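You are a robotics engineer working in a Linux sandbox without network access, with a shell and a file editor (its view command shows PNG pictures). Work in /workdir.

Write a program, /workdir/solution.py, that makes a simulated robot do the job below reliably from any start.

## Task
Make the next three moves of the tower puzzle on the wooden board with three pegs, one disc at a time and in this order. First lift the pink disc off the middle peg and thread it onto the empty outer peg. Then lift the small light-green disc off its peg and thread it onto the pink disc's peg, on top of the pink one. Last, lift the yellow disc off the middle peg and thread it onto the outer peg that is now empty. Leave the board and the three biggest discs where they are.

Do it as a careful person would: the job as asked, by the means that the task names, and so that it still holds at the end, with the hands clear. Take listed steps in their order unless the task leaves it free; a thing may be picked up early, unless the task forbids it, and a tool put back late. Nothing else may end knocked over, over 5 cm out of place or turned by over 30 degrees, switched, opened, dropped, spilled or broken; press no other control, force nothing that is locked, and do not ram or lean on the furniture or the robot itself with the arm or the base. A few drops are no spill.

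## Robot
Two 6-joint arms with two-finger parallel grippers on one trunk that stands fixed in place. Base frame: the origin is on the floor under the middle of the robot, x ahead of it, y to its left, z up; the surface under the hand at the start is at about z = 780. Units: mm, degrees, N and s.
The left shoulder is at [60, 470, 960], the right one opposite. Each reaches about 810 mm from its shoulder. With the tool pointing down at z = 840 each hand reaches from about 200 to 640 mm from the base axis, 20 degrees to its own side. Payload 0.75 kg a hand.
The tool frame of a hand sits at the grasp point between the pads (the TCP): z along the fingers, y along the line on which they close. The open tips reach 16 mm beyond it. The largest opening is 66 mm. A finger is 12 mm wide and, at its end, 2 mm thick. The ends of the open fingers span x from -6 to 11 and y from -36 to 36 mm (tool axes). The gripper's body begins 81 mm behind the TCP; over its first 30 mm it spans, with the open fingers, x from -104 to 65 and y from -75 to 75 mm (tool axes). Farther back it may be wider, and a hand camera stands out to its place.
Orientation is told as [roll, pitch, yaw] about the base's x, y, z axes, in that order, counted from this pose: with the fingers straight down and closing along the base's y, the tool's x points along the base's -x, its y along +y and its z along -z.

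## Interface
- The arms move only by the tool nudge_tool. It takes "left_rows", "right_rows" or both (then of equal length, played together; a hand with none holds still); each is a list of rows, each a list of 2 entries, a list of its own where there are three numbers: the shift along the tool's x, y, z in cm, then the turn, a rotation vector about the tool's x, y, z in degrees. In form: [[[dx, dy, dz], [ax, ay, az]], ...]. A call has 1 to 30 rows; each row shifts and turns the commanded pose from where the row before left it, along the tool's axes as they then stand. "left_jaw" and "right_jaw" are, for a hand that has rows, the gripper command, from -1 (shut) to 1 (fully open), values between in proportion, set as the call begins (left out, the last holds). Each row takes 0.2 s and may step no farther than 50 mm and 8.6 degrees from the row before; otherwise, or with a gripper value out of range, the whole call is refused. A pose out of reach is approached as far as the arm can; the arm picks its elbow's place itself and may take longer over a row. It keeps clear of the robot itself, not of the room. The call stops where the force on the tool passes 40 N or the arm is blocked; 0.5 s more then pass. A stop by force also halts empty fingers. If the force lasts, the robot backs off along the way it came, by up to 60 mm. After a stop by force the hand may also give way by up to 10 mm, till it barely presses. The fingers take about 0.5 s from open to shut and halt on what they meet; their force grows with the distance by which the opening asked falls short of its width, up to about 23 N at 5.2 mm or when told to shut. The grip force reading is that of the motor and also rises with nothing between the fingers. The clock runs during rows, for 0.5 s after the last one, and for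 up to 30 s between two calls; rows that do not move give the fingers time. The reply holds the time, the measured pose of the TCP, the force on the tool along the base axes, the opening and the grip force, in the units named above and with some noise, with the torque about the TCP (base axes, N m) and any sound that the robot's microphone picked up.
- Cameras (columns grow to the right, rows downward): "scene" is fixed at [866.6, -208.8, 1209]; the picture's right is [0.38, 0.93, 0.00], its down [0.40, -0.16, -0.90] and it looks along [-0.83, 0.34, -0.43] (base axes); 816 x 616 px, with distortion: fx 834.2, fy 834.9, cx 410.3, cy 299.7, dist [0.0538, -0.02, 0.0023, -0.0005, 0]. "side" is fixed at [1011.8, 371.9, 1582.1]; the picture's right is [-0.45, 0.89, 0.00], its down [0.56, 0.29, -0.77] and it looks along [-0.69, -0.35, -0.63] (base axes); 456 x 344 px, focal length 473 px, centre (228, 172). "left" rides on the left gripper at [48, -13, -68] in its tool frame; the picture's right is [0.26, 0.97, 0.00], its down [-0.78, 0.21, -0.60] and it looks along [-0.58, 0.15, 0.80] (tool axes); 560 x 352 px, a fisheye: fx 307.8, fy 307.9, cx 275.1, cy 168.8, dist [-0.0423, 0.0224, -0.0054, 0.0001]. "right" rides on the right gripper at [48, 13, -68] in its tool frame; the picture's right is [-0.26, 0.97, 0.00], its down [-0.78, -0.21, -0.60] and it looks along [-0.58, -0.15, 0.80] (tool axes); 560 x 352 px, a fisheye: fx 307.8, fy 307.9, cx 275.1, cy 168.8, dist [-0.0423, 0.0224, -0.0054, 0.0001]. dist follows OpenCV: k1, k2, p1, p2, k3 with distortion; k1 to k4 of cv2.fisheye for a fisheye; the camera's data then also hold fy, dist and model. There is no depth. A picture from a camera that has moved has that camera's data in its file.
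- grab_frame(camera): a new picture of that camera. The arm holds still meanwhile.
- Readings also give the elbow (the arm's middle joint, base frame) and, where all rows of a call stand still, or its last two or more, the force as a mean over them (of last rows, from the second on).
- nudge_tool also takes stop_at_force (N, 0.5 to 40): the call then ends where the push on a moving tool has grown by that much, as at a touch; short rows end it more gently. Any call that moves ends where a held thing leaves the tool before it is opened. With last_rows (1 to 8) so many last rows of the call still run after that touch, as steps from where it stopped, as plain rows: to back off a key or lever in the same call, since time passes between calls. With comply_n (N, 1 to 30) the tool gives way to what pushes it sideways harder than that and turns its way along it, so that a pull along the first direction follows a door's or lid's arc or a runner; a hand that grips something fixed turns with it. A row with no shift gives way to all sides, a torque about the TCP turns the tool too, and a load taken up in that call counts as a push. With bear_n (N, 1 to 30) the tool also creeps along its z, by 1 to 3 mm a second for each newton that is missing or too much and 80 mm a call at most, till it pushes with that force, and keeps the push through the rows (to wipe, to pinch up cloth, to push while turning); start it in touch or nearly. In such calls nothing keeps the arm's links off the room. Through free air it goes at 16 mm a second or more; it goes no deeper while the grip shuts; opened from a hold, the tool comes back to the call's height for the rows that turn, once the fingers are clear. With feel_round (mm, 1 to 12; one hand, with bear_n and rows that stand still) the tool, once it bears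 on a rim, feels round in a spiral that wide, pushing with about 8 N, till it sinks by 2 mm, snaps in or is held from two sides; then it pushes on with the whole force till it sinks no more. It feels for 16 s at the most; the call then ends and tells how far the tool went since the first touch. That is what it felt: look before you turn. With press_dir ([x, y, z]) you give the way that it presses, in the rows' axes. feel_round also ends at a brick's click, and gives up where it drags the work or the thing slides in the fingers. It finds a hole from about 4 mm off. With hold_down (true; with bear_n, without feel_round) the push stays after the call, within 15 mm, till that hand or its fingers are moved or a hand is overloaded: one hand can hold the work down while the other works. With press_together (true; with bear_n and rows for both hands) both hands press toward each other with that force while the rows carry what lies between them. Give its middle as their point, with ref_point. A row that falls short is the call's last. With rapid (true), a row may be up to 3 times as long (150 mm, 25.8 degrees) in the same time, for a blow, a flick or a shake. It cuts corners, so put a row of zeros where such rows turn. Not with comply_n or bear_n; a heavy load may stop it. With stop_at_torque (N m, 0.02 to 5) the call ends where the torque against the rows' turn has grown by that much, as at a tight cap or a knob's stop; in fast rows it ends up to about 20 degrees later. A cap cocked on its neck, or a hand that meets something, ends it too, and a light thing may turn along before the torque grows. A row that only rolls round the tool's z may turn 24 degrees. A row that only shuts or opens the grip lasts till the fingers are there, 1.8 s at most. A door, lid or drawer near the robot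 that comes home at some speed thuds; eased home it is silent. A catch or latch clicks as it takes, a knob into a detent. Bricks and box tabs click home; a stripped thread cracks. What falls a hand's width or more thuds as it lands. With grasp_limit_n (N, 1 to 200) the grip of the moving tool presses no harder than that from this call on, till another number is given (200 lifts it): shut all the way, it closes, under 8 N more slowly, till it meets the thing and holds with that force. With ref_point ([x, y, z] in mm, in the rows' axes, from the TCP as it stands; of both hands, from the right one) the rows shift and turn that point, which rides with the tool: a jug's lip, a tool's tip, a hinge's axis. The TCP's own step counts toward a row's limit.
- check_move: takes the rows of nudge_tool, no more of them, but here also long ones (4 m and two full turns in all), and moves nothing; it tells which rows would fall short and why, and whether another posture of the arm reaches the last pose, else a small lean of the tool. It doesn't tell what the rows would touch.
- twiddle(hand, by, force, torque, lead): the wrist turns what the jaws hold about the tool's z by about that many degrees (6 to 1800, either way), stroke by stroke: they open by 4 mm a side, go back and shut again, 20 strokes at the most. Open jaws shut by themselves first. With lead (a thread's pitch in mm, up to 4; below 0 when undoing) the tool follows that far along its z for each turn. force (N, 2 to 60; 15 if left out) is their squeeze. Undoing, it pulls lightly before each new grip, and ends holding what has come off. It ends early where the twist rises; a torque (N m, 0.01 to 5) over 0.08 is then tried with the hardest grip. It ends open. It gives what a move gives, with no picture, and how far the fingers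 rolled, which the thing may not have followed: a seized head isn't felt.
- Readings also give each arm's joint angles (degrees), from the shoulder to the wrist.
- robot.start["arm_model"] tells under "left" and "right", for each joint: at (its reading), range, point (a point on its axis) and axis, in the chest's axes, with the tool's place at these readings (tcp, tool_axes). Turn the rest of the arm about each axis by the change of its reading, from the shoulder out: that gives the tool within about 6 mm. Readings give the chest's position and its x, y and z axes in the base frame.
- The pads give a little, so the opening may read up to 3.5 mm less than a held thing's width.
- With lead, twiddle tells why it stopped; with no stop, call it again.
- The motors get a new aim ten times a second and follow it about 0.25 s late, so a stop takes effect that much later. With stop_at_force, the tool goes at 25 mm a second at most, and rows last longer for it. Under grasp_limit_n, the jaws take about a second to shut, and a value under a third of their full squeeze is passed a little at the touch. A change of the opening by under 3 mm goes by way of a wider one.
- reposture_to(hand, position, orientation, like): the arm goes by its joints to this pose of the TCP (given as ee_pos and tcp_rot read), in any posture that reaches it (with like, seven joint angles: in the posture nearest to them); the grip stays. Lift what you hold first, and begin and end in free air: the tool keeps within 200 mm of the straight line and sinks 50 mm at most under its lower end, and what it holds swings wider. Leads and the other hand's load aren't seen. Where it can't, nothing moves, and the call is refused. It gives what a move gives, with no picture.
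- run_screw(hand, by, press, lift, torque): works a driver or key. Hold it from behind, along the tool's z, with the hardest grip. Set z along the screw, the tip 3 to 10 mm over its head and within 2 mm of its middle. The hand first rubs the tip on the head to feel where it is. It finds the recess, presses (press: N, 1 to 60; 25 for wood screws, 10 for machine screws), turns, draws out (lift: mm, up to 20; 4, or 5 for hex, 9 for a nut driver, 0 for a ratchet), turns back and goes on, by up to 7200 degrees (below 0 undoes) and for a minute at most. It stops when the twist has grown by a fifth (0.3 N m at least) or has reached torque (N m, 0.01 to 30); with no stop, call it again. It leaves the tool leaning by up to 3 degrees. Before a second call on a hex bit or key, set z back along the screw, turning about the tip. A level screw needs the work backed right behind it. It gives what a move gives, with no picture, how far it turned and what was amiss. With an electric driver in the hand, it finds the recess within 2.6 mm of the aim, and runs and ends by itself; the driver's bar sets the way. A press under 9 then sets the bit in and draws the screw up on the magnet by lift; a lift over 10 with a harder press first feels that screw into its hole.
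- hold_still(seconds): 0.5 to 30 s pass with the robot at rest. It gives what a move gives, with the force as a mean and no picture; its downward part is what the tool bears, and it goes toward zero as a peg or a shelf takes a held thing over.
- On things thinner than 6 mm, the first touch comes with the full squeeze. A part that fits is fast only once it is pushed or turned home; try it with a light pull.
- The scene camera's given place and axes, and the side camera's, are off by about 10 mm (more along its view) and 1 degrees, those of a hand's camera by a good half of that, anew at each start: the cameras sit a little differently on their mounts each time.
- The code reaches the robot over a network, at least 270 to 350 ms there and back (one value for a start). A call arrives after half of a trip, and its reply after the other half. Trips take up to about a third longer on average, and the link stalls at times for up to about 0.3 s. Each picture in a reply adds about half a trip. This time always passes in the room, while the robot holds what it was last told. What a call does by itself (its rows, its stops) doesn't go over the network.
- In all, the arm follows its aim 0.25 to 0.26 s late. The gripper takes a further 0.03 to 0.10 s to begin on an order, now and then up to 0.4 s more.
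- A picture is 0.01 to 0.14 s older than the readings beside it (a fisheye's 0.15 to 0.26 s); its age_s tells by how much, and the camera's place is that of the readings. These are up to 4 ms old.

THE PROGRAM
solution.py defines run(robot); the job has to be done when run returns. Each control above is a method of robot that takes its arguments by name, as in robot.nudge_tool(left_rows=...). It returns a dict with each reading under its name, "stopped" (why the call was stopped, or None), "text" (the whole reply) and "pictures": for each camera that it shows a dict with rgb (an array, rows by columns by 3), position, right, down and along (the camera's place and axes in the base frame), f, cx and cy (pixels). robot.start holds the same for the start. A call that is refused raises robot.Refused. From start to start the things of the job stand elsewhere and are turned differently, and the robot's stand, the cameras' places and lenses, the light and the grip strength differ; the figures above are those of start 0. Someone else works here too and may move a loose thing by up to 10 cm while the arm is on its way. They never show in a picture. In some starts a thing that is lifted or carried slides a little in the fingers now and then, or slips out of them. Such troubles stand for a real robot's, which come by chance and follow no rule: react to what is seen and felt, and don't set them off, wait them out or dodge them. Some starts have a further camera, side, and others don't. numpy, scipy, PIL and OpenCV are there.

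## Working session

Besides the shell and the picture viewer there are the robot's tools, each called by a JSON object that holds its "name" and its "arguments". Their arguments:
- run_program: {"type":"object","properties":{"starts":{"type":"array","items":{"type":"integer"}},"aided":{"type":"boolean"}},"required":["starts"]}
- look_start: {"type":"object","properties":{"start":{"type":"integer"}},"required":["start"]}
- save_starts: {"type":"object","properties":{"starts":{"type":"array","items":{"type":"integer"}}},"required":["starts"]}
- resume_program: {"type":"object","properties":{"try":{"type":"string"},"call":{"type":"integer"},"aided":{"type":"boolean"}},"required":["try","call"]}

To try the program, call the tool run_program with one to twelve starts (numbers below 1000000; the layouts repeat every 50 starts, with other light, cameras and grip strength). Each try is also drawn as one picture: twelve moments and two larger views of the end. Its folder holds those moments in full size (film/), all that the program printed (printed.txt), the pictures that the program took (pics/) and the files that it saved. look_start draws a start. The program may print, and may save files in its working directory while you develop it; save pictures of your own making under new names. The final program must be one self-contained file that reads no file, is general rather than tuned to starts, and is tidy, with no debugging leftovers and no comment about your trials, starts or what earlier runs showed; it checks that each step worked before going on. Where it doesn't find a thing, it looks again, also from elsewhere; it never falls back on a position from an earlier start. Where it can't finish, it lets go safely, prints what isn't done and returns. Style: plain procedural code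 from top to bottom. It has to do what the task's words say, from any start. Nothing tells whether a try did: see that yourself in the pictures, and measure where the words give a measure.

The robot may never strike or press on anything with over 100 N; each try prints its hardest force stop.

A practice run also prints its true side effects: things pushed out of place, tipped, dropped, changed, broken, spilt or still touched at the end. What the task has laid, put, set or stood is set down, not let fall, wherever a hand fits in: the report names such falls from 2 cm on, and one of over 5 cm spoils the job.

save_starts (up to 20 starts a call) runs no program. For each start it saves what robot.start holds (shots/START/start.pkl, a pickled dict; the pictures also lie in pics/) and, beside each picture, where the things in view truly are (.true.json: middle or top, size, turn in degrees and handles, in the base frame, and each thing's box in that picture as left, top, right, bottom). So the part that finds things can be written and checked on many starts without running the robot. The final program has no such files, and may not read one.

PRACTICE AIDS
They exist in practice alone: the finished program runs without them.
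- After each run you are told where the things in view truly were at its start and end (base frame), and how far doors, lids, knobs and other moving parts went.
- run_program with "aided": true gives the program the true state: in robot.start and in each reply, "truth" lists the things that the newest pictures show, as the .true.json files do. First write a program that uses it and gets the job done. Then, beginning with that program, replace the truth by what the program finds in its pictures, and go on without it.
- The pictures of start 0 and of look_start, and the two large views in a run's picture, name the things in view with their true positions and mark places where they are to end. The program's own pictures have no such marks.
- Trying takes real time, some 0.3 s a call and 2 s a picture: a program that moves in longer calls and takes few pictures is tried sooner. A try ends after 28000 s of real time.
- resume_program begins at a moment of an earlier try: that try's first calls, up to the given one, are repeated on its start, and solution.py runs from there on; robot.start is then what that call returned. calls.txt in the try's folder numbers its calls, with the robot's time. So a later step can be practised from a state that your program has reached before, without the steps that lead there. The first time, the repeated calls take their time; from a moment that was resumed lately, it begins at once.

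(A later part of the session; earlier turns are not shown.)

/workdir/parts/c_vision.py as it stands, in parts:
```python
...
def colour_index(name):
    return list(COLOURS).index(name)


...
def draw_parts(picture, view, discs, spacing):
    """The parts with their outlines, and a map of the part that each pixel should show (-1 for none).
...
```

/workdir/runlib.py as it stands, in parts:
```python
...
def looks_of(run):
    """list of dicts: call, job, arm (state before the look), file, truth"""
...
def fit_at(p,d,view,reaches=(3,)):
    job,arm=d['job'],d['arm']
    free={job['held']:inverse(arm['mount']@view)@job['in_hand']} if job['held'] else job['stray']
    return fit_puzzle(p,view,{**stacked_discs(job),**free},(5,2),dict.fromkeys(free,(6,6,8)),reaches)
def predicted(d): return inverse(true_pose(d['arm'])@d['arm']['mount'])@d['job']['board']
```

```bash
cd /workdir && cat parts/e_job.py; cat parts/z_dev.py
```

```text
# ---------------------------------------------------------------- looking

def upright(frame):
    """The nearest pose of a board that lies flat on the table."""
    return pose(turn(UP * np.arctan2(frame[1, 0] - frame[0, 1], frame[0, 0] + frame[1, 1])),
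                np.r_[frame[:2, 3], TABLE_Z + BOARD_THICK])


def stacked_discs(job):
    return {name: resting_pose(peg, level) for peg, names in job["stacks"].items() for level, name in enumerate(names)}


def top_of(job, peg):
    """Where the next disc on a peg comes to rest."""
    return resting_pose(peg, len(job["stacks"][peg]))


def look_from_room(robot, job, name=None):
    """Places the board roughly with a fixed camera. Gives where the named disc seems to lie, if seen."""
    for camera in ("scene", "side"):
        if camera in robot.start["pictures"]:
            picture = prepare(robot.grab_frame(camera=camera)["pictures"][camera])
            view = find_puzzle(picture, camera_pose(picture), stacked_discs(job))
            if view is not None:
                job["board"] = upright(camera_pose(picture) @ view)
                frame = spot_stray(picture, view, stacked_discs(job), name) if name else None
                if frame is not None or not name:
                    return frame
    return None


def hand_picture(robot, arm):
    """A picture of the hand's camera; the first few also tell how the camera sits on the hand."""
    picture = robot.grab_frame(camera=arm["hand"])["pictures"][arm["hand"]]
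    if len(arm["shots"]) < 6:
        arm["shots"].append((picture, arm["opening"]))
        arm["mount"] = measure_mount(arm["shots"], arm["stated_mount"])[0]
    return prepare(picture, arm["mount"], arm["opening"])


def track_board(picture, job, arm):
    """The puzzle's pose in the camera's frame: looked for where expected, then near there, then anywhere."""
    camera, stacked = true_pose(arm) @ arm["mount"], stacked_discs(job)

    def fit_from(view, doubt):
        free = {job["held"]: inverse(arm["mount"] @ view) @ job["in_hand"]} if job["held"] else job["stray"]
        fit = fit_puzzle(picture, view, {**stacked, **free}, (doubt, 0.4 * doubt), dict.fromkeys(free, (6, 6, 8)))
        return fit if fit and (camera @ fit["view"])[2, 2] > np.cos(np.radians(15)) else None

    view = None
    if job["board"] is not None:
        expected, way = inverse(camera) @ job["board"], pose_miss(arm["read"], arm["read_when_seen"])
        doubt = min(2 + 0.03 * np.linalg.norm(way[:3]) + 0.1 * np.degrees(np.linalg.norm(way[3:])), 10)
        fit = fit_from(expected, doubt)
        if credit(picture, fit, stacked) and share_seen(fit, "peg")[0] > (0.8 if doubt < 4 else 0.94):
            return fit["view"]
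        near = fit_from(search_view(picture, expected, stacked, 6.0, 3.0), 8)
        fits = [fit, near] + [fit_from(found["view"] @ pose(np.eye(3), UP * lift), 8)
                              for found in (fit, near) if found for lift in (-16, -8, 0, 8, 16)]
        view = best_view(picture, fits, stacked)
    if view is None:
        view = find_puzzle(picture, camera, stacked)
        view = None if view is None else best_view(picture, [fit_from(view, 5)], stacked)
    return view


def note_board(job, arm, view):
    """Places the board beside the tool as seen, and notes by how much the arm's readings are off."""
    seen, read = inverse(arm["mount"] @ view), arm["read"]
    heading = upright(read @ inverse(seen))[:3, :3]
    if job["board"] is not None and np.linalg.norm(turn_of(heading.T @ job["board"][:3, :3])) < np.radians(9):
        heading = job["board"][:3, :3]
    job["board"] = upright(pose(heading, read[:3, 3] - heading @ seen[:3, 3]))
    tool = job["board"] @ seen
    arm["shift_error"], arm["turn_error"] = tool[:3, 3] - read[:3, 3], tool[:3, :3] @ read[:3, :3].T
    arm["read_when_seen"] = read


def look(robot, job, arm):
    """Looks with the hand's camera and notes where the board, the tool and a held or stray disc are.

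    Gives the picture, with the puzzle's pose in it and with whether the board and the disc were seen.
    """
    picture = hand_picture(robot, arm)
    view = track_board(picture, job, arm)
    picture.update(board_seen=view is not None, disc_seen=False)
    if view is not None:
        note_board(job, arm, view)
    if job["board"] is None:
        return picture
    picture["view"] = view = inverse(true_pose(arm) @ arm["mount"]) @ job["board"]
    if job["held"]:
        to_tool = arm["mount"] @ view
        share, frame = follow_disc(picture, view, stacked_discs(job), job["held"], inverse(to_tool) @ job["in_hand"])
        picture["disc_seen"] = share > 0.75 and np.linalg.norm(apply(to_tool, frame[:3, 3]) - GRIP_POINT) < 16
        if picture["disc_seen"]:
            job["in_hand"] = to_tool @ frame
    for name, frame in job["stray"].items():
        share, frame = follow_disc(picture, view, stacked_discs(job), name, frame)
        picture["disc_seen"] = share > 0.65
        if picture["disc_seen"]:
            job["stray"][name] = frame
    return picture


# ---------------------------------------------------------------- getting about

def work_point(job):
    return job["in_hand"][:3, 3] if job["held"] else GRIP_POINT


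def where(job, arm):
    """The held disc's middle, or the empty hand's grip point, in the puzzle's frame."""
    return apply(inverse(job["board"]) @ true_pose(arm), work_point(job))


def go(robot, job, arm, point, rotation, step=8.0, tries=1):
    """Brings that middle or grip point to a point of the puzzle's frame. Gives why it was stopped, if so."""
    for _ in range(tries):
        stopped = move(robot, arm, holding(rotation, apply(job["board"], point), work_point(job)), step)
        if stopped or np.linalg.norm(where(job, arm) - point) < 2:
            break
    return stopped


def rise(robot, arm, height):
    """Takes the tool straight up to a height in the base frame, unless it is there already."""
    for _ in range(3):
        now = true_pose(arm)
        if now[2, 3] < height - 6:
            move(robot, arm, pose(now[:3, :3], np.r_[now[:2, 3], height]), 20)


def park(robot, arm):
    """Takes a hand out to its own side, well above the table."""
    rise(robot, arm, 1000)
    move(robot, arm, pose(TOOL_DOWN, [330, arm["side"] * 420, 1060]), 40)


def hover(robot, arm, spot):
    """Takes the hand to where its camera overlooks a spot of the table, as nearly as it can reach."""
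    rise(robot, arm, 960)
    aim = np.array([max(spot[0] - 85, 170), spot[1], 985.0])
    while aim[0] > 170 and not joints_allow(arm, pose(leaning(25, 0), aim)):
        aim[:2] += 15 * unit((arm["points"][1] - aim)[:2])
    move(robot, arm, pose(leaning(25, 0), aim), 40)


def survey(robot, job, arm):
    """Finds the board with the hand's camera: from over where it seems to be, then from elsewhere."""
    for spot in (None, None, (260, 0), (260, 170 * arm["side"]), (260, -170 * arm["side"]), (400, 0), None):
        if spot is not None or job["board"] is not None:
            hover(robot, arm, job["board"][:2, 3] if spot is None else spot)
            if look(robot, job, arm)["board_seen"]:
                return True
        look_from_room(robot, job)
    return False


def change_arm(robot, job, arm):
    """Makes this arm the one that works, with the other out of its way."""
    park(robot, next(other for other in job["arms"] if other is not arm))
    job["arm"] = arm
    return survey(robot, job, arm)


def spot_disc(picture, job, name):
    """Notes where a picture shows the disc: on one of the stacks, or astray near the camera.

    Gives its pose, also if it lies too far off to be noted, or None.
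    """
    view, stacked = picture["view"], stacked_discs(job)
    if picture["board_seen"]:
        shares = {peg: fit_disc(picture, view, stacked, name, top_of(job, peg), (1, 0.5, 1))[0] for peg in job["stacks"]}
        peg = max(shares, key=shares.get)
        if shares[peg] > 0.6:
            job["stacks"][peg].append(name)
            return stacked_discs(job)[name]
    frame = spot_stray(picture, view, stacked, name)
    if frame is not None and np.linalg.norm(apply(view, frame[:3, 3])) < 340:
        job["stray"][name] = frame
    return frame


def find_disc(robot, job, name):
    """Looks for a disc from where the hand is, then from all round. Tells whether it was found."""
    arm = job["arm"]
    job["stray"].clear()
    job["stacks"] = {peg: [other for other in names if other != name] for peg, names in job["stacks"].items()}
    spots = [None, (0, 0), "room", (0, 130), (0, -130), (130, 0), (-130, 0), (-130, 200), (-130, -200), (130, 200), (130, -200)]
    for count in range(len(spots) + 3):
        spot = spots.pop(0) if spots else (0, 0)
        if spot == "room":
            frame = look_from_room(robot, job, name)
        else:
            if spot is not None:
                hover(robot, arm, apply(job["board"], (*spot, 0)))
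            frame = spot_disc(look(robot, job, arm), job, name)
        if name in job["stray"] or name in stacked_discs(job):
            return True
        if frame is not None and count % 2 == 0:
            spots.insert(0, tuple(frame[:2, 3]))
    return False


# ---------------------------------------------------------------- the moves
# Each step gives None if it worked, else a few words on what went wrong.

def has_disc(job, arm):
    return arm["opening"] > 2 * DISC_RADIUS[job["held"]] - 11


def step_to(robot, job, arm, point, rotation, step=8.0, tries=1):
    """Goes to a point of the puzzle's frame, then looks at how things stand."""
    board = job["board"]
    stopped = go(robot, job, arm, point, rotation, step, tries)
    for _ in range(3):
        if job["held"] and not has_disc(job, arm):
            return "it slipped out of the fingers"
        picture = look(robot, job, arm)
        seen = picture["disc_seen"] if job["stray"] else picture["board_seen"]
        if job["held"] and not picture["disc_seen"]:
            take_readings(arm, robot.hold_still(seconds=0.5))
        if seen and (not job["held"] or has_disc(job, arm)):
            break
    else:
        return "the camera has lost sight of it"
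    if stopped:
        return f"the arm was stopped ({stopped})"
    if np.linalg.norm(apply(job["board"], point) - apply(board, point)) > 15 or job["board"][:3, 0] @ board[:3, 0] < 0.99:
        return "the board has been moved"
    return None


def slide(robot, job, arm, axis, height, rotation, stretch=28.0):
    """Moves up or down an upright axis to a height, with a look after each stretch."""
    for _ in range(12):
        now = where(job, arm)[2]
        stretches = int(abs(height - now) / stretch) + 1
        axis = next(iter(job["stray"].values()))[:3, 3] if job["stray"] else axis
        trouble = step_to(robot, job, arm, np.r_[axis[:2], now + (height - now) / stretches], rotation)
        if not trouble and not job["stray"] and np.linalg.norm((where(job, arm) - axis)[:2]) > 7:
            trouble = "the hand has come off its line"
        if trouble or abs(where(job, arm)[2] - height) < 4:
            return trouble
    return "the hand makes no headway"


def settle(robot, job, arm, point, rotation, sideways, height):
    """Goes to a point and corrects until the picture shows it within these bounds (mm), or nearly."""
    for attempt in range(7):
        trouble = step_to(robot, job, arm, point, rotation)
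        miss, slack = where(job, arm) - point, 1 + 0.25 * attempt
        if trouble or (np.linalg.norm(miss[:2]) < sideways * slack and abs(miss[2]) < height * slack):
            return trouble
    return "the hand does not come to rest where it should"


def choose_hold(robot, job, name, target):
    """Settles which arm takes the disc and how. Gives the hand's rotation, or None."""
    def plan(arm):
        discs = {**stacked_discs(job), **job["stray"]}
        frame = discs.pop(name)
        return plan_pick(arm, job["board"], discs, name, frame, top_of(job, target)[:3, 3])

    cost, rotation = plan(job["arm"])
    other = next(arm for arm in job["arms"] if arm is not job["arm"])
    if cost > 8 and plan(other)[0] + 8 < cost and change_arm(robot, job, other):
        return plan(other)[1]
    return rotation if job["arm"] is not other else None


def pick_up(robot, job, name, target):
    """Comes down over the disc with open fingers and grips it."""
    rotation = choose_hold(robot, job, name, target)
    if rotation is None:
        return "neither arm can get at it"
    arm = job["arm"]
    set_opening(robot, arm, grip_opening(name))
    centre = {**stacked_discs(job), **job["stray"]}[name][:3, 3]
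    trouble = (step_to(robot, job, arm, np.r_[centre[:2], OVER_PEGS], rotation, 30.0, 2)
               or slide(robot, job, arm, centre, centre[2] + 18, rotation, 45.0))
    if trouble:
        return trouble
    # A short way up and down again shows the joints' dead bands before they matter.
    frame = {**stacked_discs(job), **job["stray"]}[name]
    trouble = (go(robot, job, arm, frame[:3, 3] + 32 * UP, rotation, tries=3)
               or go(robot, job, arm, frame[:3, 3] + 12 * UP, rotation)
               or settle(robot, job, arm, frame[:3, 3] + 0.5 * UP, rotation, 1.2, 0.9))
    if trouble:
        return trouble
    frame = {**stacked_discs(job), **job["stray"]}[name]
    set_opening(robot, arm, 2 * DISC_RADIUS[name] - 15)
    if abs(arm["opening"] - 2 * DISC_RADIUS[name] + 2) > 5:
        return "the fingers did not close on it"
    job["stray"].clear()
    job["stacks"] = {peg: [other for other in names if other != name] for peg, names in job["stacks"].items()}
    job.update(held=name, in_hand=inverse(true_pose(arm)) @ job["board"] @ frame)
    look(robot, job, arm)
    return None


def lift_clear(robot, job, arm):
    """Lifts the held disc straight up, off its peg if it is on one, till it is over the pegs."""
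    rotation, centre = true_pose(arm)[:3, :3], where(job, arm)
    peg = peg_near(centre, 5)
    if peg is None or centre[2] > PEG_HEIGHT + DISC_THICK:
        return go(robot, job, arm, np.r_[centre[:2], OVER_PEGS], rotation, 12.0, 2)
    return (go(robot, job, arm, peg_foot(peg) + UP * (centre[2] + 6), rotation)
            or slide(robot, job, arm, peg_foot(peg), OVER_PEGS, rotation))


def let_go(robot, job, arm):
    """Opens the fingers just wide enough and takes the hand straight up, over the pegs."""
    if job["held"]:
        set_opening(robot, arm, grip_opening(job["held"]))
        job["held"] = None
    rise(robot, arm, job["board"][2, 3] + OVER_PEGS + 5)


def thread(robot, job, arm, target):
    """Carries the held disc over to a peg, threads it on and brings it down to rest."""
    foot, rest = peg_foot(target), top_of(job, target)[:3, 3]
    rotation = true_pose(arm)[:3, :3]
    if peg_near(where(job, arm), 3) != target or where(job, arm)[2] > PEG_HEIGHT - 8:
        trouble = lift_clear(robot, job, arm)
        for height in (OVER_PEGS, PEG_HEIGHT + 14):
            if trouble:
                return trouble
            rotation = plan_put(arm, job["board"], stacked_discs(job), job["held"], rest, job["in_hand"])[1]
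            if rotation is None:
                return "it cannot be threaded as it is held"
            trouble = (step_to(robot, job, arm, foot + UP * height, rotation, 30.0, 2) if height == OVER_PEGS
                       else settle(robot, job, arm, foot + UP * height, rotation, 1.0, 3.0))
        trouble = trouble or slide(robot, job, arm, foot, PEG_HEIGHT - 4, rotation)
        if trouble or peg_near(where(job, arm), 3.5) != target:
            return trouble or "it has missed the peg"
    return (slide(robot, job, arm, foot, rest[2] + 10, rotation, 30.0)
            or settle(robot, job, arm, rest + 0.3 * UP, rotation, 2.5, 1.2))


def make_move(robot, job, name, target):
    """Gets a disc onto a peg from wherever it is, beginning anew whenever a step goes wrong."""
    trouble = None
    for attempt in range(ATTEMPTS + 1):
        if not job["held"]:
            if not find_disc(robot, job, name):
                return "it is nowhere to be seen"
            if name in job["stacks"][target]:
                return None
        if attempt == ATTEMPTS:
            break
        trouble = (None if job["held"] else pick_up(robot, job, name, target)) or thread(robot, job, job["arm"], target)
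        if trouble:
            print(f"The {name} disc: {trouble}.")
        if not trouble or not job["held"] or not has_disc(job, job["arm"]):
            set_opening(robot, job["arm"], grip_opening(name))
            job["held"] = None
            let_go(robot, job, job["arm"])
    return trouble or "it does not stay on its peg"


def run(robot):
    job = {"stacks": {peg: list(names) for peg, names in FIRST_STACKS.items()}, "stray": {}, "held": None, "board": None,
           "arms": [new_arm(robot.start, hand) for hand in ("left", "right")]}
    look_from_room(robot, job)
    left_first = job["board"] is not None and apply(job["board"], peg_foot(0.5))[1] > 0
    if not change_arm(robot, job, job["arms"][0 if left_first else 1]):
        print("Not done: the puzzle is nowhere to be seen, so no disc was moved.")
        return
    for number, (name, target) in enumerate(MOVES):
        trouble = make_move(robot, job, name, target)
        if trouble:
            print(f"Not done: {', '.join(disc for disc, _ in MOVES[number:])}. The {name} disc: {trouble}.")
            break
    else:
        print("All three moves are made.")
    park(robot, job["arm"])


import pickle, time, traceback, copy
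np.set_printoptions(precision=1, suppress=True, linewidth=200)
LOG = []
STATE = {"truth": "", "calls": 0}
_look, _go, _run, _track, _follow, _pick, _put, _set, _mm, _room, _spot, _fp = look, go, run, track_board, follow_disc, plan_pick, plan_put, set_opening, measure_mount, look_from_room, spot_disc, fit_puzzle


def snap(job, arm):
    return ({k: copy.deepcopy(v) for k, v in job.items() if k not in ("arm", "arms")},
            {k: copy.deepcopy(v) for k, v in arm.items() if k != "shots"})


def fit_puzzle(*a, **k):
    STATE["fit"] = _fp(*a, **k); STATE["fits"] = STATE.get("fits", 0) + 1
    return STATE["fit"]


def track_board(picture, job, arm):
    LOG.append(("look", snap(job, arm), STATE["calls"]))
    STATE["fits"] = 0
    view = _track(picture, job, arm)
    f = STATE["fit"]
    STATE["q"] = "n%d " % STATE["fits"] + ("none" if f is None else "q%.2f p%.2f/%d" % (f["samples"]["good"].mean(), *share_seen(f, "peg")))
    return view


def follow_disc(*a):
    r = _follow(*a); STATE["disc"] = r
    return r


def look(robot, job, arm):
    STATE["disc"] = None
    before = None if job["board"] is None else apply(inverse(job["board"]) @ true_pose(arm), GRIP_POINT)
    p = _look(robot, job, arm)
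    text = "  #%d %s%s" % (STATE["calls"], "" if p["board_seen"] else "NOBOARD ", STATE["q"])
    if before is not None:
        text += " at%s d%s" % (where(job, arm), apply(inverse(job["board"]) @ true_pose(arm), GRIP_POINT) - before)
    if STATE["disc"]:
        s, f = STATE["disc"]
        text += " D%.2f%s tilt%s" % (s, "" if p["disc_seen"] else "!", np.degrees(np.arcsin(f[:2, 2])))
        text += " hand%s w%.1f" % ((arm["mount"] @ p["view"] @ f)[:3, 3], arm["opening"]) if job["held"] else " stray%s" % f[:3, 3]
    print(text, STATE["truth"]); STATE["truth"] = ""
    return p


def go(robot, job, arm, point, rotation, *a, **k):
    r = _go(robot, job, arm, point, rotation, *a, **k)
    print("go", point, where(job, arm) - point, r or "")
    return r


def describe(r):
    return "none" if r is None else "lean %.0f heading %.0f" % (np.degrees(np.arccos(-r[2, 2])), np.degrees(np.arctan2(-r[0, 1], r[1, 1])))


def plan_pick(arm, board, discs, name, *a):
    r = _pick(arm, board, discs, name, *a)
    print("PLAN pick", name, arm["hand"], "%.1f" % r[0], describe(r[1]), "board", board[:2, 3], "err", arm["shift_error"][2].round(1), np.degrees(turn_of(arm["turn_error"])))
    return r


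def plan_put(*a):
    r = _put(*a)
    if len(a) == 6:
        print("PLAN put %.1f" % r[0], describe(r[1]))
    return r


def set_opening(robot, arm, opening, **k):
    r = _set(robot, arm, opening, **k)
    print("jaw %.1f -> %.1f" % (opening, arm["opening"]), r[arm["hand"] + "_gripper_force"], "t", r["clock"])
    return r


def measure_mount(shots, stated):
    r = _mm(shots, stated)
    if len(shots) in (2, 6):
        print("mount", r[0][:3, 3] - stated[:3, 3], "%.2f" % r[1])
    return r


def look_from_room(robot, job, name=None):
    r = _room(robot, job, name)
    print("room", None if job["board"] is None else (job["board"][:2, 3], np.degrees(turn_of(job["board"][:3, :3]))[2].round(1)), None if r is None else r[:3, 3], STATE["truth"]); STATE["truth"] = ""
    return r


def spot_disc(picture, job, name):
    r = _spot(picture, job, name)
    print("SPOT", name, None if r is None else (r[:3, 3], r[:3, 2]))
    return r


class Proxy:
    def __init__(self, robot):
        self.robot, self.start, self.Refused, self.last = robot, robot.start, robot.Refused, {}
        self.note(robot.start)

    def note(self, r):
        for t in r.get("truth") or []:
            if t["name"] in ("wooden peg board", "pink disc", "small green disc", "yellow disc"):
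                v = (tuple(t["centre"]), t.get("tilt"), t["yaw"] if "board" in t["name"] else "")
                if self.last.get(t["name"]) != v:
                    STATE["truth"] += " %s(%d,%d,%d)/%s%s" % (t["name"][0].upper(), *v[0], v[1], v[2])
                self.last[t["name"]] = v

    def __getattr__(self, name):
        def call(**kw):
            r = getattr(self.robot, name)(**kw)
            STATE["calls"] += 1
            LOG.append((name, kw, {k: v for k, v in r.items() if k != "pictures"}))
            if name == "grab_frame":
                self.note(r)
            odd = [l for l in r["text"].split("\n") if not l.startswith(("clock", "left", "right", "chest", "taken"))]
            if r.get("stopped") or odd:
                print("  !! #%d" % STATE["calls"], name, r.get("stopped"), odd)
            return r
        return call


def run(robot):
    t = time.time()
    try:
        _run(Proxy(robot))
    except Exception:
        print(traceback.format_exc())
    print("real time %.0f" % (time.time() - t))
    pickle.dump(LOG, open("log.pkl", "wb"))
```

```bash
cd /workdir && cat dev.py runlib.py mkref.py show.py plantest.py brief.py; ls; ls runs runs/006_start13 | head -40
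```

```text
import glob, json, pickle, time, os, sys
_src=''.join(open(f).read() for f in sorted(glob.glob('/workdir/parts/[a-y]_*.py')))
exec(compile(_src,'parts','exec'))
np.set_printoptions(precision=2,suppress=True,linewidth=200)
from lib import load
def loadpic(f):
    p=json.load(open(f[:-4]+'.json')); p['rgb']=cv2.imread(f)[:,:,::-1].copy(); return p
def true_board(T):
    b=T['wooden peg board']; return pose(turn([0,0,np.radians(b['yaw']+90)]),[b['centre'][0],b['centre'][1],792.])
def start_discs():
    d={n:resting_pose(0,i) for i,n in enumerate(['blue','orange','green','yellow','pink'])}; d['light-green']=resting_pose(-1,0); return d
def nominal_mount(h):
    s=1 if h=='right' else -1
    return camera_pose(dict(position=[48,13*s,-68],right=[-.26*s,.97,0],down=[-.78,-.21*s,-.6],along=[-.58,-.15*s,.8]))
def draw(p,fit,k=1.5,crop=None,gamma=1.0):
    im=np.clip(255*(p['rgb'][:,:,::-1]/255.)**gamma,0,255).astype(np.uint8)
    if 'fingers' in p:
        e=cv2.Canny(p['fingers'].astype(np.uint8)*255,50,100)>0; im[e]=(255,128,0)
    im=cv2.resize(im,None,fx=k,fy=k,interpolation=cv2.INTER_CUBIC)
    if fit is not None:
        s=fit['samples']
        for u,g in zip(s['pixels'],s['good']):
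            cv2.circle(im,tuple(np.round(((u+.5)*k-.5)*8).astype(int).tolist()),8,(0,255,0) if g else (0,0,255),-1,cv2.LINE_AA,3)
    return im
def grid(ims,n,out='/workdir/dbg/z.png'):
    h=max(i.shape[0] for i in ims); w=max(i.shape[1] for i in ims)
    ims=[np.pad(i,((0,h-i.shape[0]),(0,w-i.shape[1]),(0,0))) for i in ims]
    while len(ims)%n: ims.append(ims[0]*0)
    cv2.imwrite(out,np.vstack([np.hstack(ims[i:i+n]) for i in range(0,len(ims),n)]))
exec(open('/workdir/dev.py').read())
def looks_of(run):
    """list of dicts: call, job, arm (state before the look), file, truth"""
    L=pickle.load(open(run+'/log.pkl','rb'))
    pics=sorted(glob.glob(run+'/pics/*.png'))
    pics=[p for p in pics if not os.path.basename(p).startswith('000')]
    out=[];k=-1;truth=None
    for e in L:
        if e[0]=='grab_frame': k+=1; truth=e[2].get('truth')
        if e[0]=='look':
            out.append(dict(call=e[2],job=e[1][0],arm=e[1][1],file=pics[k],truth=truth))
    return out
def pic_of(d):
    return prepare(loadpic(d['file']),d['arm']['mount'],d['arm']['opening'])
def fit_at(p,d,view,reaches=(3,)):
    job,arm=d['job'],d['arm']
    free={job['held']:inverse(arm['mount']@view)@job['in_hand']} if job['held'] else job['stray']
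    return fit_puzzle(p,view,{**stacked_discs(job),**free},(5,2),dict.fromkeys(free,(6,6,8)),reaches)
def predicted(d): return inverse(true_pose(d['arm'])@d['arm']['mount'])@d['job']['board']
# reference views for the logged looks
exec(open('/workdir/runlib.py').read())
out=[]
for run in sys.argv[1:]:
    Ls=looks_of(run); last={}
    for d in Ls:
        arm=d['arm']; arm.setdefault('read_when_seen',last.get(arm['hand'],np.eye(4))); last[arm['hand']]=arm['read']
        if d['job']['board'] is None: continue
        p=pic_of(d); t=time.time(); v=track_board(p,d['job'],arm); t=time.time()-t
        T={x['name']:x for x in d['truth'] or []}
        if v is None: print(run,d['call'],'NONE %.1fs'%t); continue
        f=fit_at(p,d,v,(4,3,3)); v=f['view']; d['ref']=v; out.append(d)
        w=work_point(d['job']); at=apply(inverse(arm['mount']@v),w); was=apply(inverse(arm['mount']@predicted(d)),w)
        sh=colour_shares(p,v,f['discs']); tips=f['samples']['good'][f['samples']['worth']==TIP_WORTH]
        h=d['job']['held']; ds=follow_disc(p,v,stacked_discs(d['job']),h,inverse(arm['mount']@v)@d['job']['in_hand'])[0] if h else 1
        if np.abs(at-was).max()>4 or t>0.5 or min(sh.values(),default=1)<0.6 or ds<0.85 or (len(tips) and tips.mean()<0.8): print(run[5:],d['call'],at.round(1),(at-was).round(1),'%.1fs'%t,'p%.2f'%share_seen(f,'peg')[0],'tips %d/%d'%(tips.sum(),len(tips)),'D%.2f'%ds,{k:round(float(x),2) for k,x in sh.items() if x<0.6})
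pickle.dump(out,open('refs.pkl','wb')); print(len(out))
exec(open('/workdir/runlib.py').read())
ims=[]
for a in sys.argv[1:]:
    run,calls=a.split(':'); calls=[int(c) for c in calls.split(',')]
    for d in looks_of(glob.glob('runs/'+run)[-1]):
        if d['call'] in calls:
            p=pic_of(d); v=track_board(p,d['job'],d['arm'])
            fit=fit_at(p,d,predicted(d),(10,6,4,3,3)) if v is None else fit_at(p,d,v)
            im=draw(p,fit,1.15,gamma=0.75); cv2.putText(im,'%s #%d %s'%(run,d['call'],'ok' if v is not None else 'NO'),(5,395),0,0.6,(255,255,0),2); ims.append(im)
grid(ims,3)
exec(open('/workdir/dev.py').read())
seen=set(); rng=np.random.default_rng(1); err=float(sys.argv[1])
def de(r): return "%.0f/%.0f" % (np.degrees(np.arccos(-r[2, 2])), np.degrees(np.arctan2(-r[0, 1], r[1, 1])))
t0=time.time();n_=0
for s in range(50):
    d,T=load(s); B=true_board(T); key=(round(B[0,3]/35),round(B[1,3]/50))
    if key in seen: continue
    seen.add(key); out=[]
    for h in('left','right'):
        arm=new_arm(d,h); D=start_discs(); o=h[0]; arm['turn_error']=turn(np.radians(rng.normal(size=3)*err))
        for n,tg in (('pink',resting_pose(1,0)),('light-green',resting_pose(1,1)),('yellow',resting_pose(-1,0))):
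            f=D.pop(n); c,r=plan_pick(arm,B,D,n,f,tg[:3,3]); n_+=1
            if r is None: o+=' |none'
            else:
                c2,r2=plan_put(arm,B,D,n,tg[:3,3],pose(r.T,GRIP_POINT))
                g=[clearances(B,D,x[:3,3],y[None],grip_opening(n),GRIP_POINT)[0] for x,y in ((f,r),(tg,r2))]
                o+=' |%.0f %s %s g%.0f'%(c,de(r),de(r2),min(g))
            D[n]=tg
        if o.count('none')<3: out.append(o)
    print(s,B[:2,3].astype(int),'  '.join(out))
print((time.time()-t0)/n_)
import sys,re
# prints only the notable lines of a printed.txt
for run in sys.argv[1:]:
    print('==',run)
    for l in open(run+'/printed.txt'):
        l=l.rstrip()
        if l.startswith('go'):
            v=[[float(x) for x in g.split()] for g in re.findall(r'\[([^\]]*)\]',l)[:2]]
            if (max(abs(v[1][0]),abs(v[1][1]))>2.5 and v[0][2]<140) or not l.endswith(']'): print(l[:150])
        elif l.startswith('  #'):
            d=re.search(r' d\[([^\]]*)\]',l); D=re.search(r' D([\d.]+)',l); q=re.search(r'q([\d.]+) p([\d.]+)/(\d+)',l)
            if 'NOBOARD' in l or ' n1 ' not in l or (d and max(abs(float(x)) for x in d.group(1).split())>2.5) or (D and float(D.group(1))<0.75) or (q and (float(q.group(1))<0.65 or float(q.group(2))<0.7)): print(l[:190])
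        elif l.startswith('jaw'):
            if float(l.split()[1])<30: print(l)
        elif l.startswith('SPOT') and 'array([0., 0., 1.])' in l: pass
        else: print(l[:170])
an1.py
brief.py
build.py
dbg
dev.py
fing.py
kin.py
lib.py
mkref.py
mont.py
mounts.pkl
parts
parts_v1
pics
plantest.py
refit.py
refs.pkl
runlib.py
runs
shape.py
sheet.py
shots
show.py
solution.py
start0
summ.py
runs:
004_start0
005_start0
006_start10
006_start13
006_start3
006_start30

runs/006_start13:
calls.txt
film
film.png
log.pkl
pics
printed.txt
solution.py
```

```bash
cd /workdir && python3 show.py 006_start13:53,118,124,165 006_start10:129 006_start30:111
```

```text
Traceback (most recent call last):
  File "/workdir/show.py", line 7, in <module>
    p=pic_of(d); v=track_board(p,d['job'],d['arm'])
                   ~~~~~~~~~~~^^^^^^^^^^^^^^^^^^^^^
  File "parts", line 968, in track_board
KeyError: 'read_when_seen'
```

View /workdir/dbg/z.png

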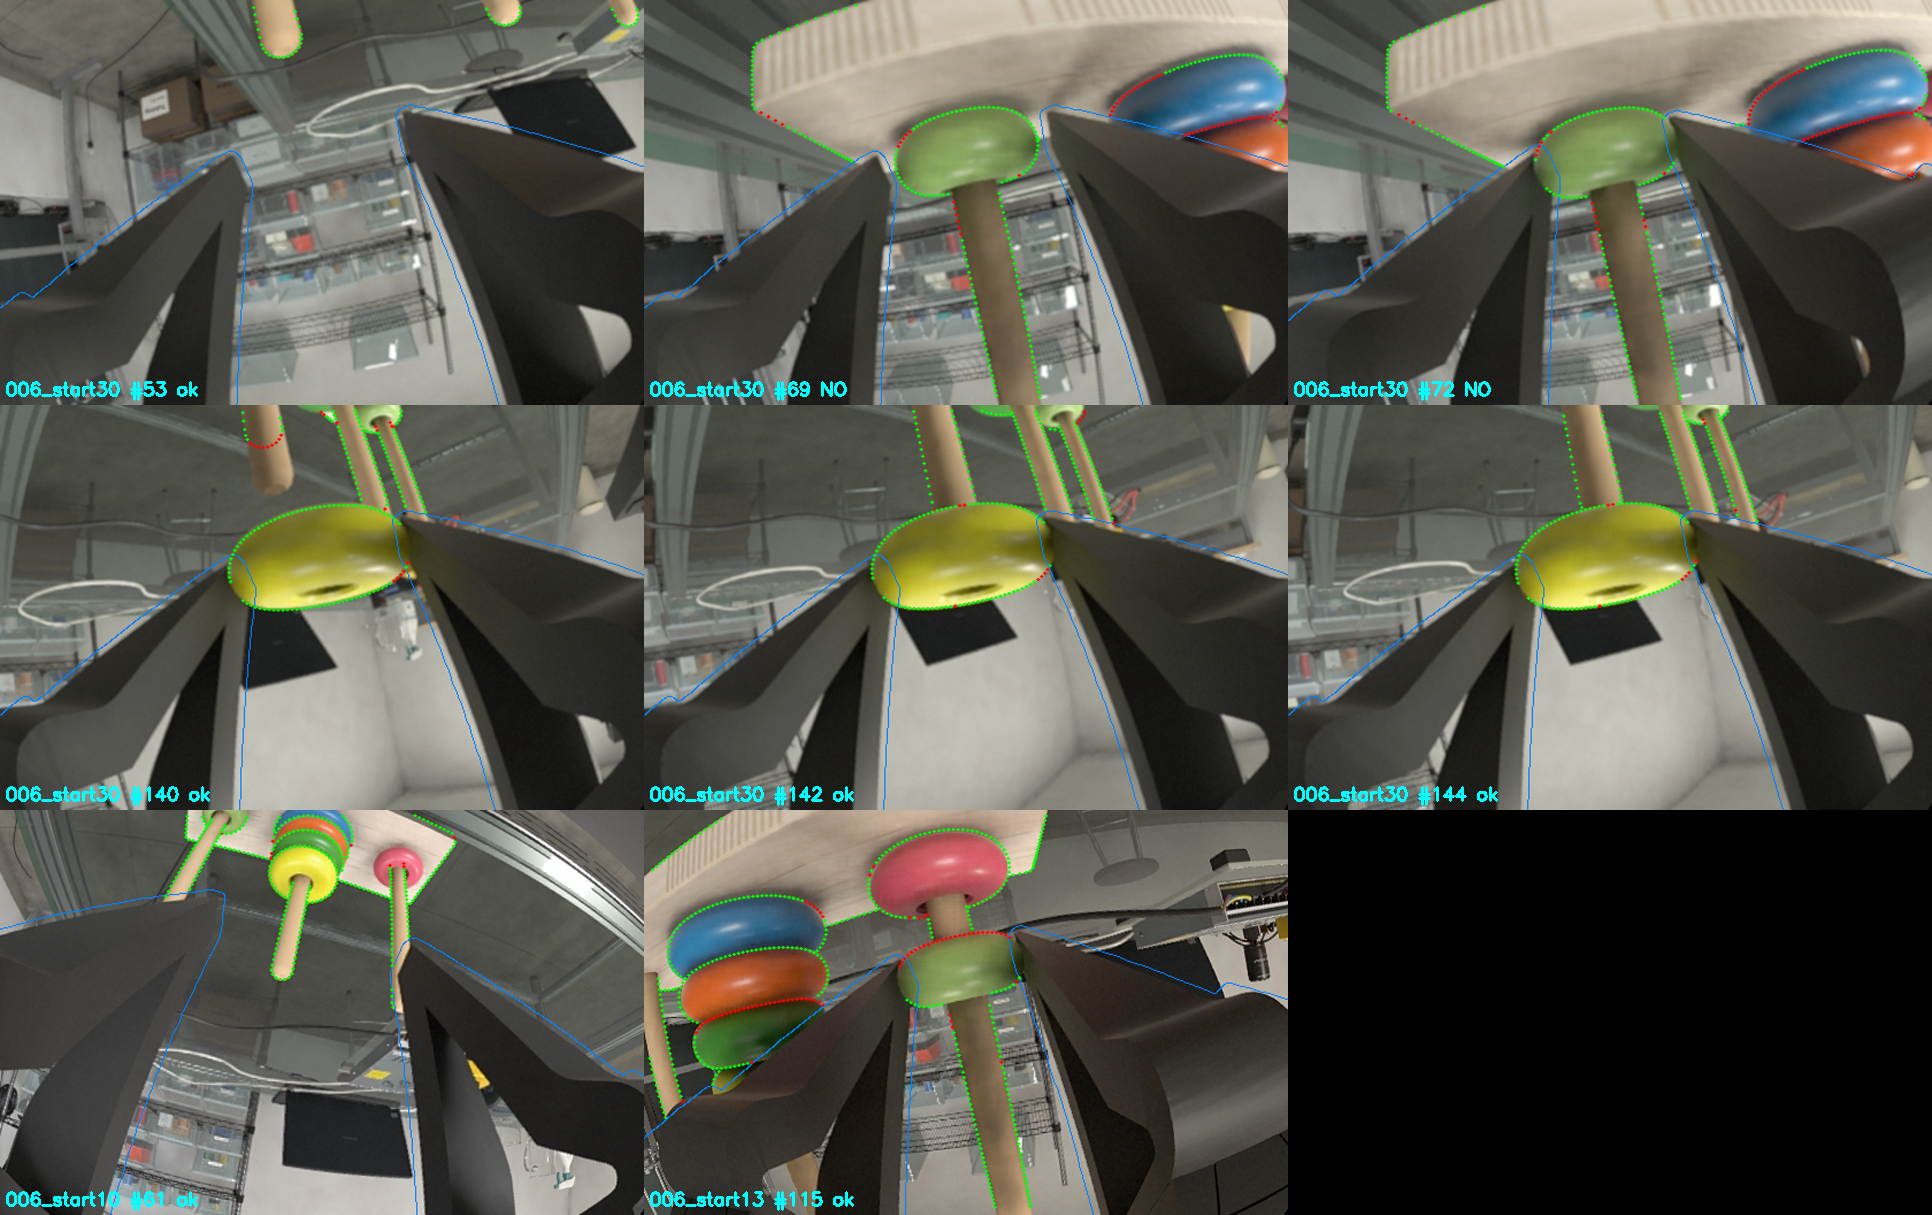

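```bash
cd /workdir && python3 - <<'E'
s=open('runlib.py').read()
s=s.replace("""    return out
def pic_of""","""    last={}
    for d in out:
        arm=d['arm']; arm.setdefault('read_when_seen',last.get(arm['hand'],np.eye(4))); last[arm['hand']]=arm['read']
    return out
def pic_of""")
open('runlib.py','w').write(s)
E
python3 show.py 006_start13:53,118,124,165 006_start10:129 006_start30:111
```

```text
(no output)
```

View /workdir/dbg/z.png

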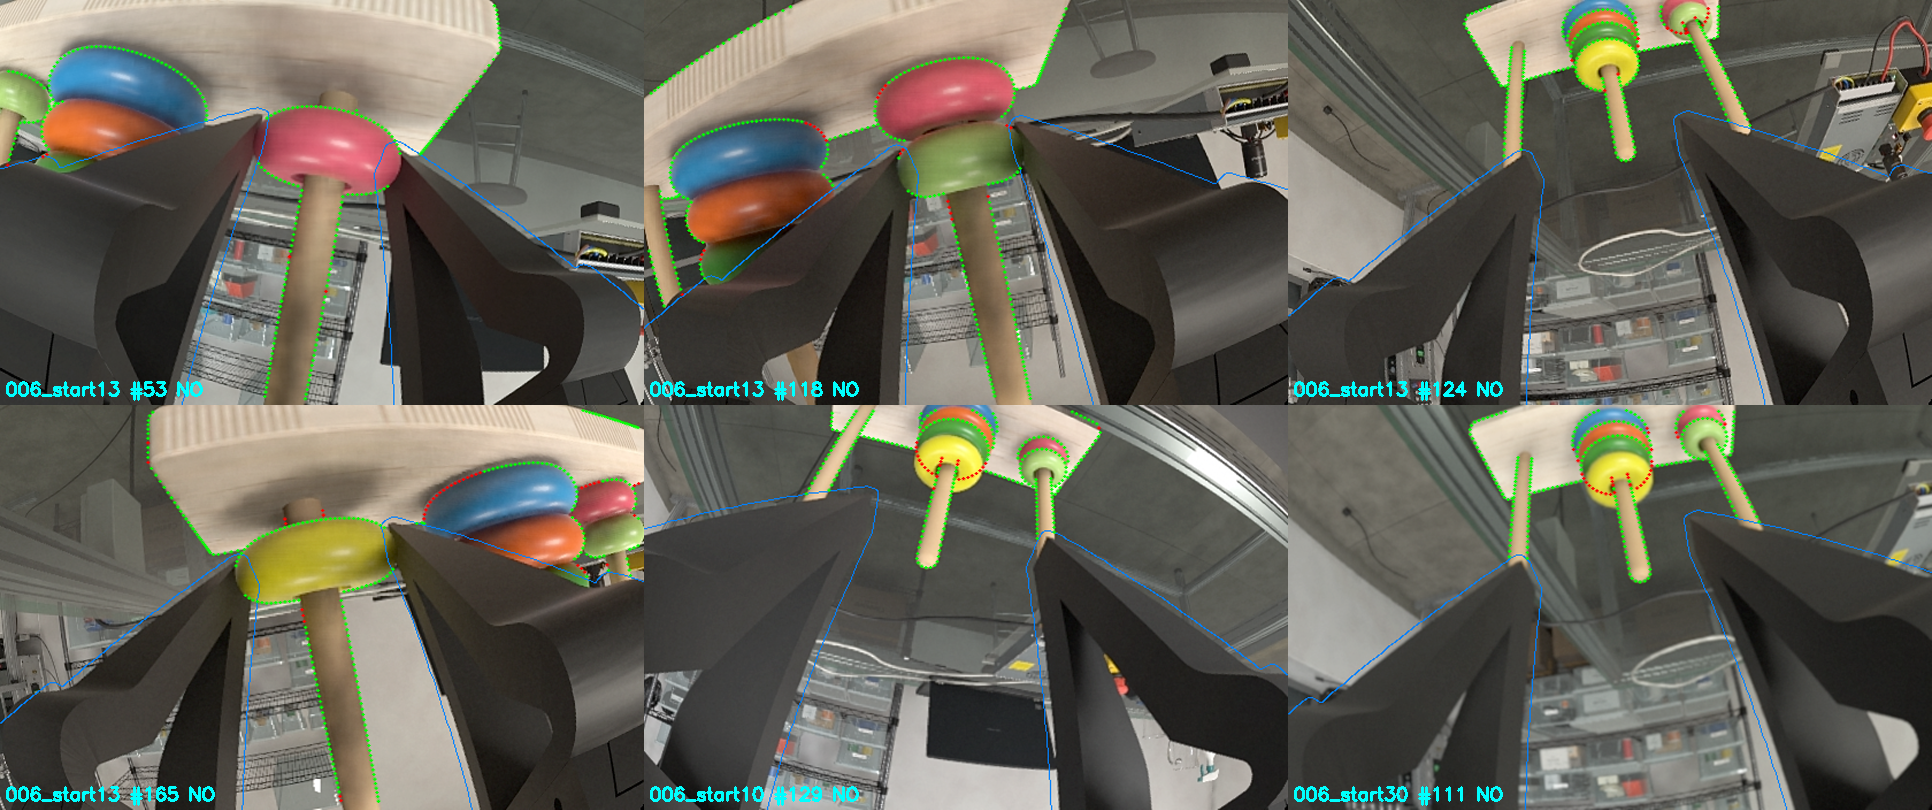

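```bash
cd /workdir && cat > t1.py <<'E'
exec(open('/workdir/runlib.py').read())
for run,calls in (('006_start13',(53,118,124,125,165)),('006_start10',(129,)),('006_start30',(111,))):
    for d in looks_of('runs/'+run):
        if d['call'] in calls:
            p=pic_of(d); f=fit_at(p,d,predicted(d),(10,6,4,3,3))
            parts,labels=draw_parts(p,f['view'],f['discs'],8.0); labels[p['fingers']]=-1
            hsv=cv2.cvtColor(p['smooth']/255,cv2.COLOR_RGB2HSV)
            print(run,d['call'])
            for i,pt in enumerate(parts):
                if pt['name'] in f['discs'] and (labels==i).sum()>100:
                    m=labels==i
                    print('   ',pt['name'],m.sum(),'%.2f'%p['maps'][colour_index(pt['name'])][m].mean(),np.percentile(hsv[m],[20,50,80],axis=0).T.round(2).tolist())
E
python3 t1.py | cut -c1-200 | sed 's/0000[0-9]*//g; s/9999[0-9]*//g'
```

```text
006_start13 53
    light-green 1474 0.86 [[77.67, 83.22, 85.28], [0.43, 0.49, 0.5], [0.47, 0.6, 0.75]]
    blue 6038 0.89 [[206.19, 207.95, 209.83], [0.53, 0.66, 0.75], [0.35, 0.49, 0.69]]
    orange 3901 0.84 [[14.11, 16.29, 18.73], [0.68, 0.79, 0.85], [0.44, 0.68, 0.86]]
    green 297 0.13 [[42.03, 78.29, 95.44], [0.65, 0.72, 0.84], [0.25, 0.32, 0.38]]
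    pink 6572 0.88 [[352.36, 353.46, 355.28], [0.54, 0.62, 0.65], [0.6, 0.72, 0.84]]
006_start13 118
    blue 6025 0.82 [[205.72, 207.65, 210.22], [0.44, 0.61, 0.73], [0.27, 0.36, 0.53]]
    orange 5227 0.88 [[13.52, 15.21, 17.05], [0.71, 0.81, 0.87], [0.29, 0.4, 0.63]]
    green 1508 0.29 [[30.22, 80.6, 104.4], [0.66, 0.71, 0.9], [0.09, 0.18, 0.29]]
    pink 6382 0.75 [[16.95, 355.43, 357.28], [0.59, 0.65, 0.67], [0.46, 0.64, 0.77]]
    light-green 4732 0.70 [[65.83, 79.4, 81.72], [0.48, 0.53, 0.55], [0.34, 0.44, 0.53]]
006_start13 124
    pink 814 0.19 [[41.87, 78.44, 80.31], [0.48, 0.52, 0.61], [0.54, 0.68, 0.82]]
    blue 683 0.76 [[205.16, 206.16, 209.33], [0.38, 0.61, 0.71], [0.49, 0.59, 0.67]]
    orange 738 0.76 [[15.55, 16.99, 19.09], [0.64, 0.77, 0.85], [0.63, 0.78, 0.89]]
    green 869 0.54 [[78.36, 102.31, 106.51], [0.6, 0.68, 0.71], [0.42, 0.48, 0.54]]
    yellow 1723 0.96 [[53.01, 53.7, 54.82], [0.75, 0.83, 0.86], [0.73, 0.85, 0.92]]
006_start13 125
    pink 301 0.52 [[6.07, 355.24, 356.67], [0.53, 0.61, 0.66], [0.51, 0.63, 0.78]]
    light-green 840 0.71 [[65.53, 77.81, 79.04], [0.46, 0.5, 0.53], [0.53, 0.71, 0.83]]
    blue 678 0.76 [[205.12, 206.14, 209.41], [0.37, 0.61, 0.71], [0.49, 0.59, 0.67]]
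    orange 746 0.75 [[15.61, 17.09, 19.57], [0.64, 0.77, 0.85], [0.63, 0.79, 0.89]]
    green 1991 0.23 [[53.63, 55.17, 103.23], [0.66, 0.75, 0.85], [0.46, 0.71, 0.9]]
006_start13 165
    pink 1613 0.60 [[2.36, 356.01, 358.0], [0.55, 0.62, 0.65], [0.47, 0.59, 0.79]]
    light-green 1536 0.49 [[51.79, 73.66, 78.41], [0.46, 0.51, 0.55], [0.33, 0.49, 0.71]]
    blue 5470 0.71 [[204.72, 206.48, 208.62], [0.35, 0.53, 0.66], [0.27, 0.43, 0.64]]
    orange 3102 0.74 [[13.58, 15.39, 16.9], [0.58, 0.74, 0.82], [0.29, 0.65, 0.89]]
    green 212 0.06 [[30.09, 63.91, 91.61], [0.57, 0.65, 0.82], [0.29, 0.38, 0.44]]
    yellow 7083 0.90 [[50.6, 52.74, 53.61], [0.67, 0.79, 0.84], [0.51, 0.61, 0.66]]
006_start10 129
    pink 476 0.74 [[14.82, 353.13, 356.14], [0.49, 0.58, 0.64], [0.53, 0.71, 0.88]]
    light-green 909 0.73 [[70.12, 81.95, 83.68], [0.42, 0.46, 0.5], [0.54, 0.75, 0.89]]
    blue 427 0.63 [[208.49, 210.41, 224.33], [0.25, 0.54, 0.69], [0.47, 0.58, 0.68]]
    orange 811 0.68 [[15.19, 17.44, 20.73], [0.58, 0.75, 0.83], [0.64, 0.81, 0.91]]
    green 2297 0.25 [[55.84, 58.69, 106.24], [0.63, 0.7, 0.81], [0.52, 0.79, 0.96]]
006_start30 111
    pink 548 0.64 [[9.55, 354.74, 356.19], [0.49, 0.55, 0.61], [0.57, 0.8, 0.92]]
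    light-green 914 0.77 [[70.62, 82.94, 84.37], [0.44, 0.48, 0.51], [0.58, 0.71, 0.85]]
    blue 840 0.71 [[205.79, 206.96, 211.85], [0.31, 0.57, 0.7], [0.54, 0.64, 0.72]]
    orange 858 0.65 [[15.23, 17.54, 23.82], [0.57, 0.72, 0.81], [0.61, 0.77, 0.88]]
    green 2163 0.23 [[56.8, 58.06, 103.79], [0.64, 0.72, 0.82], [0.5, 0.72, 0.9]]
```

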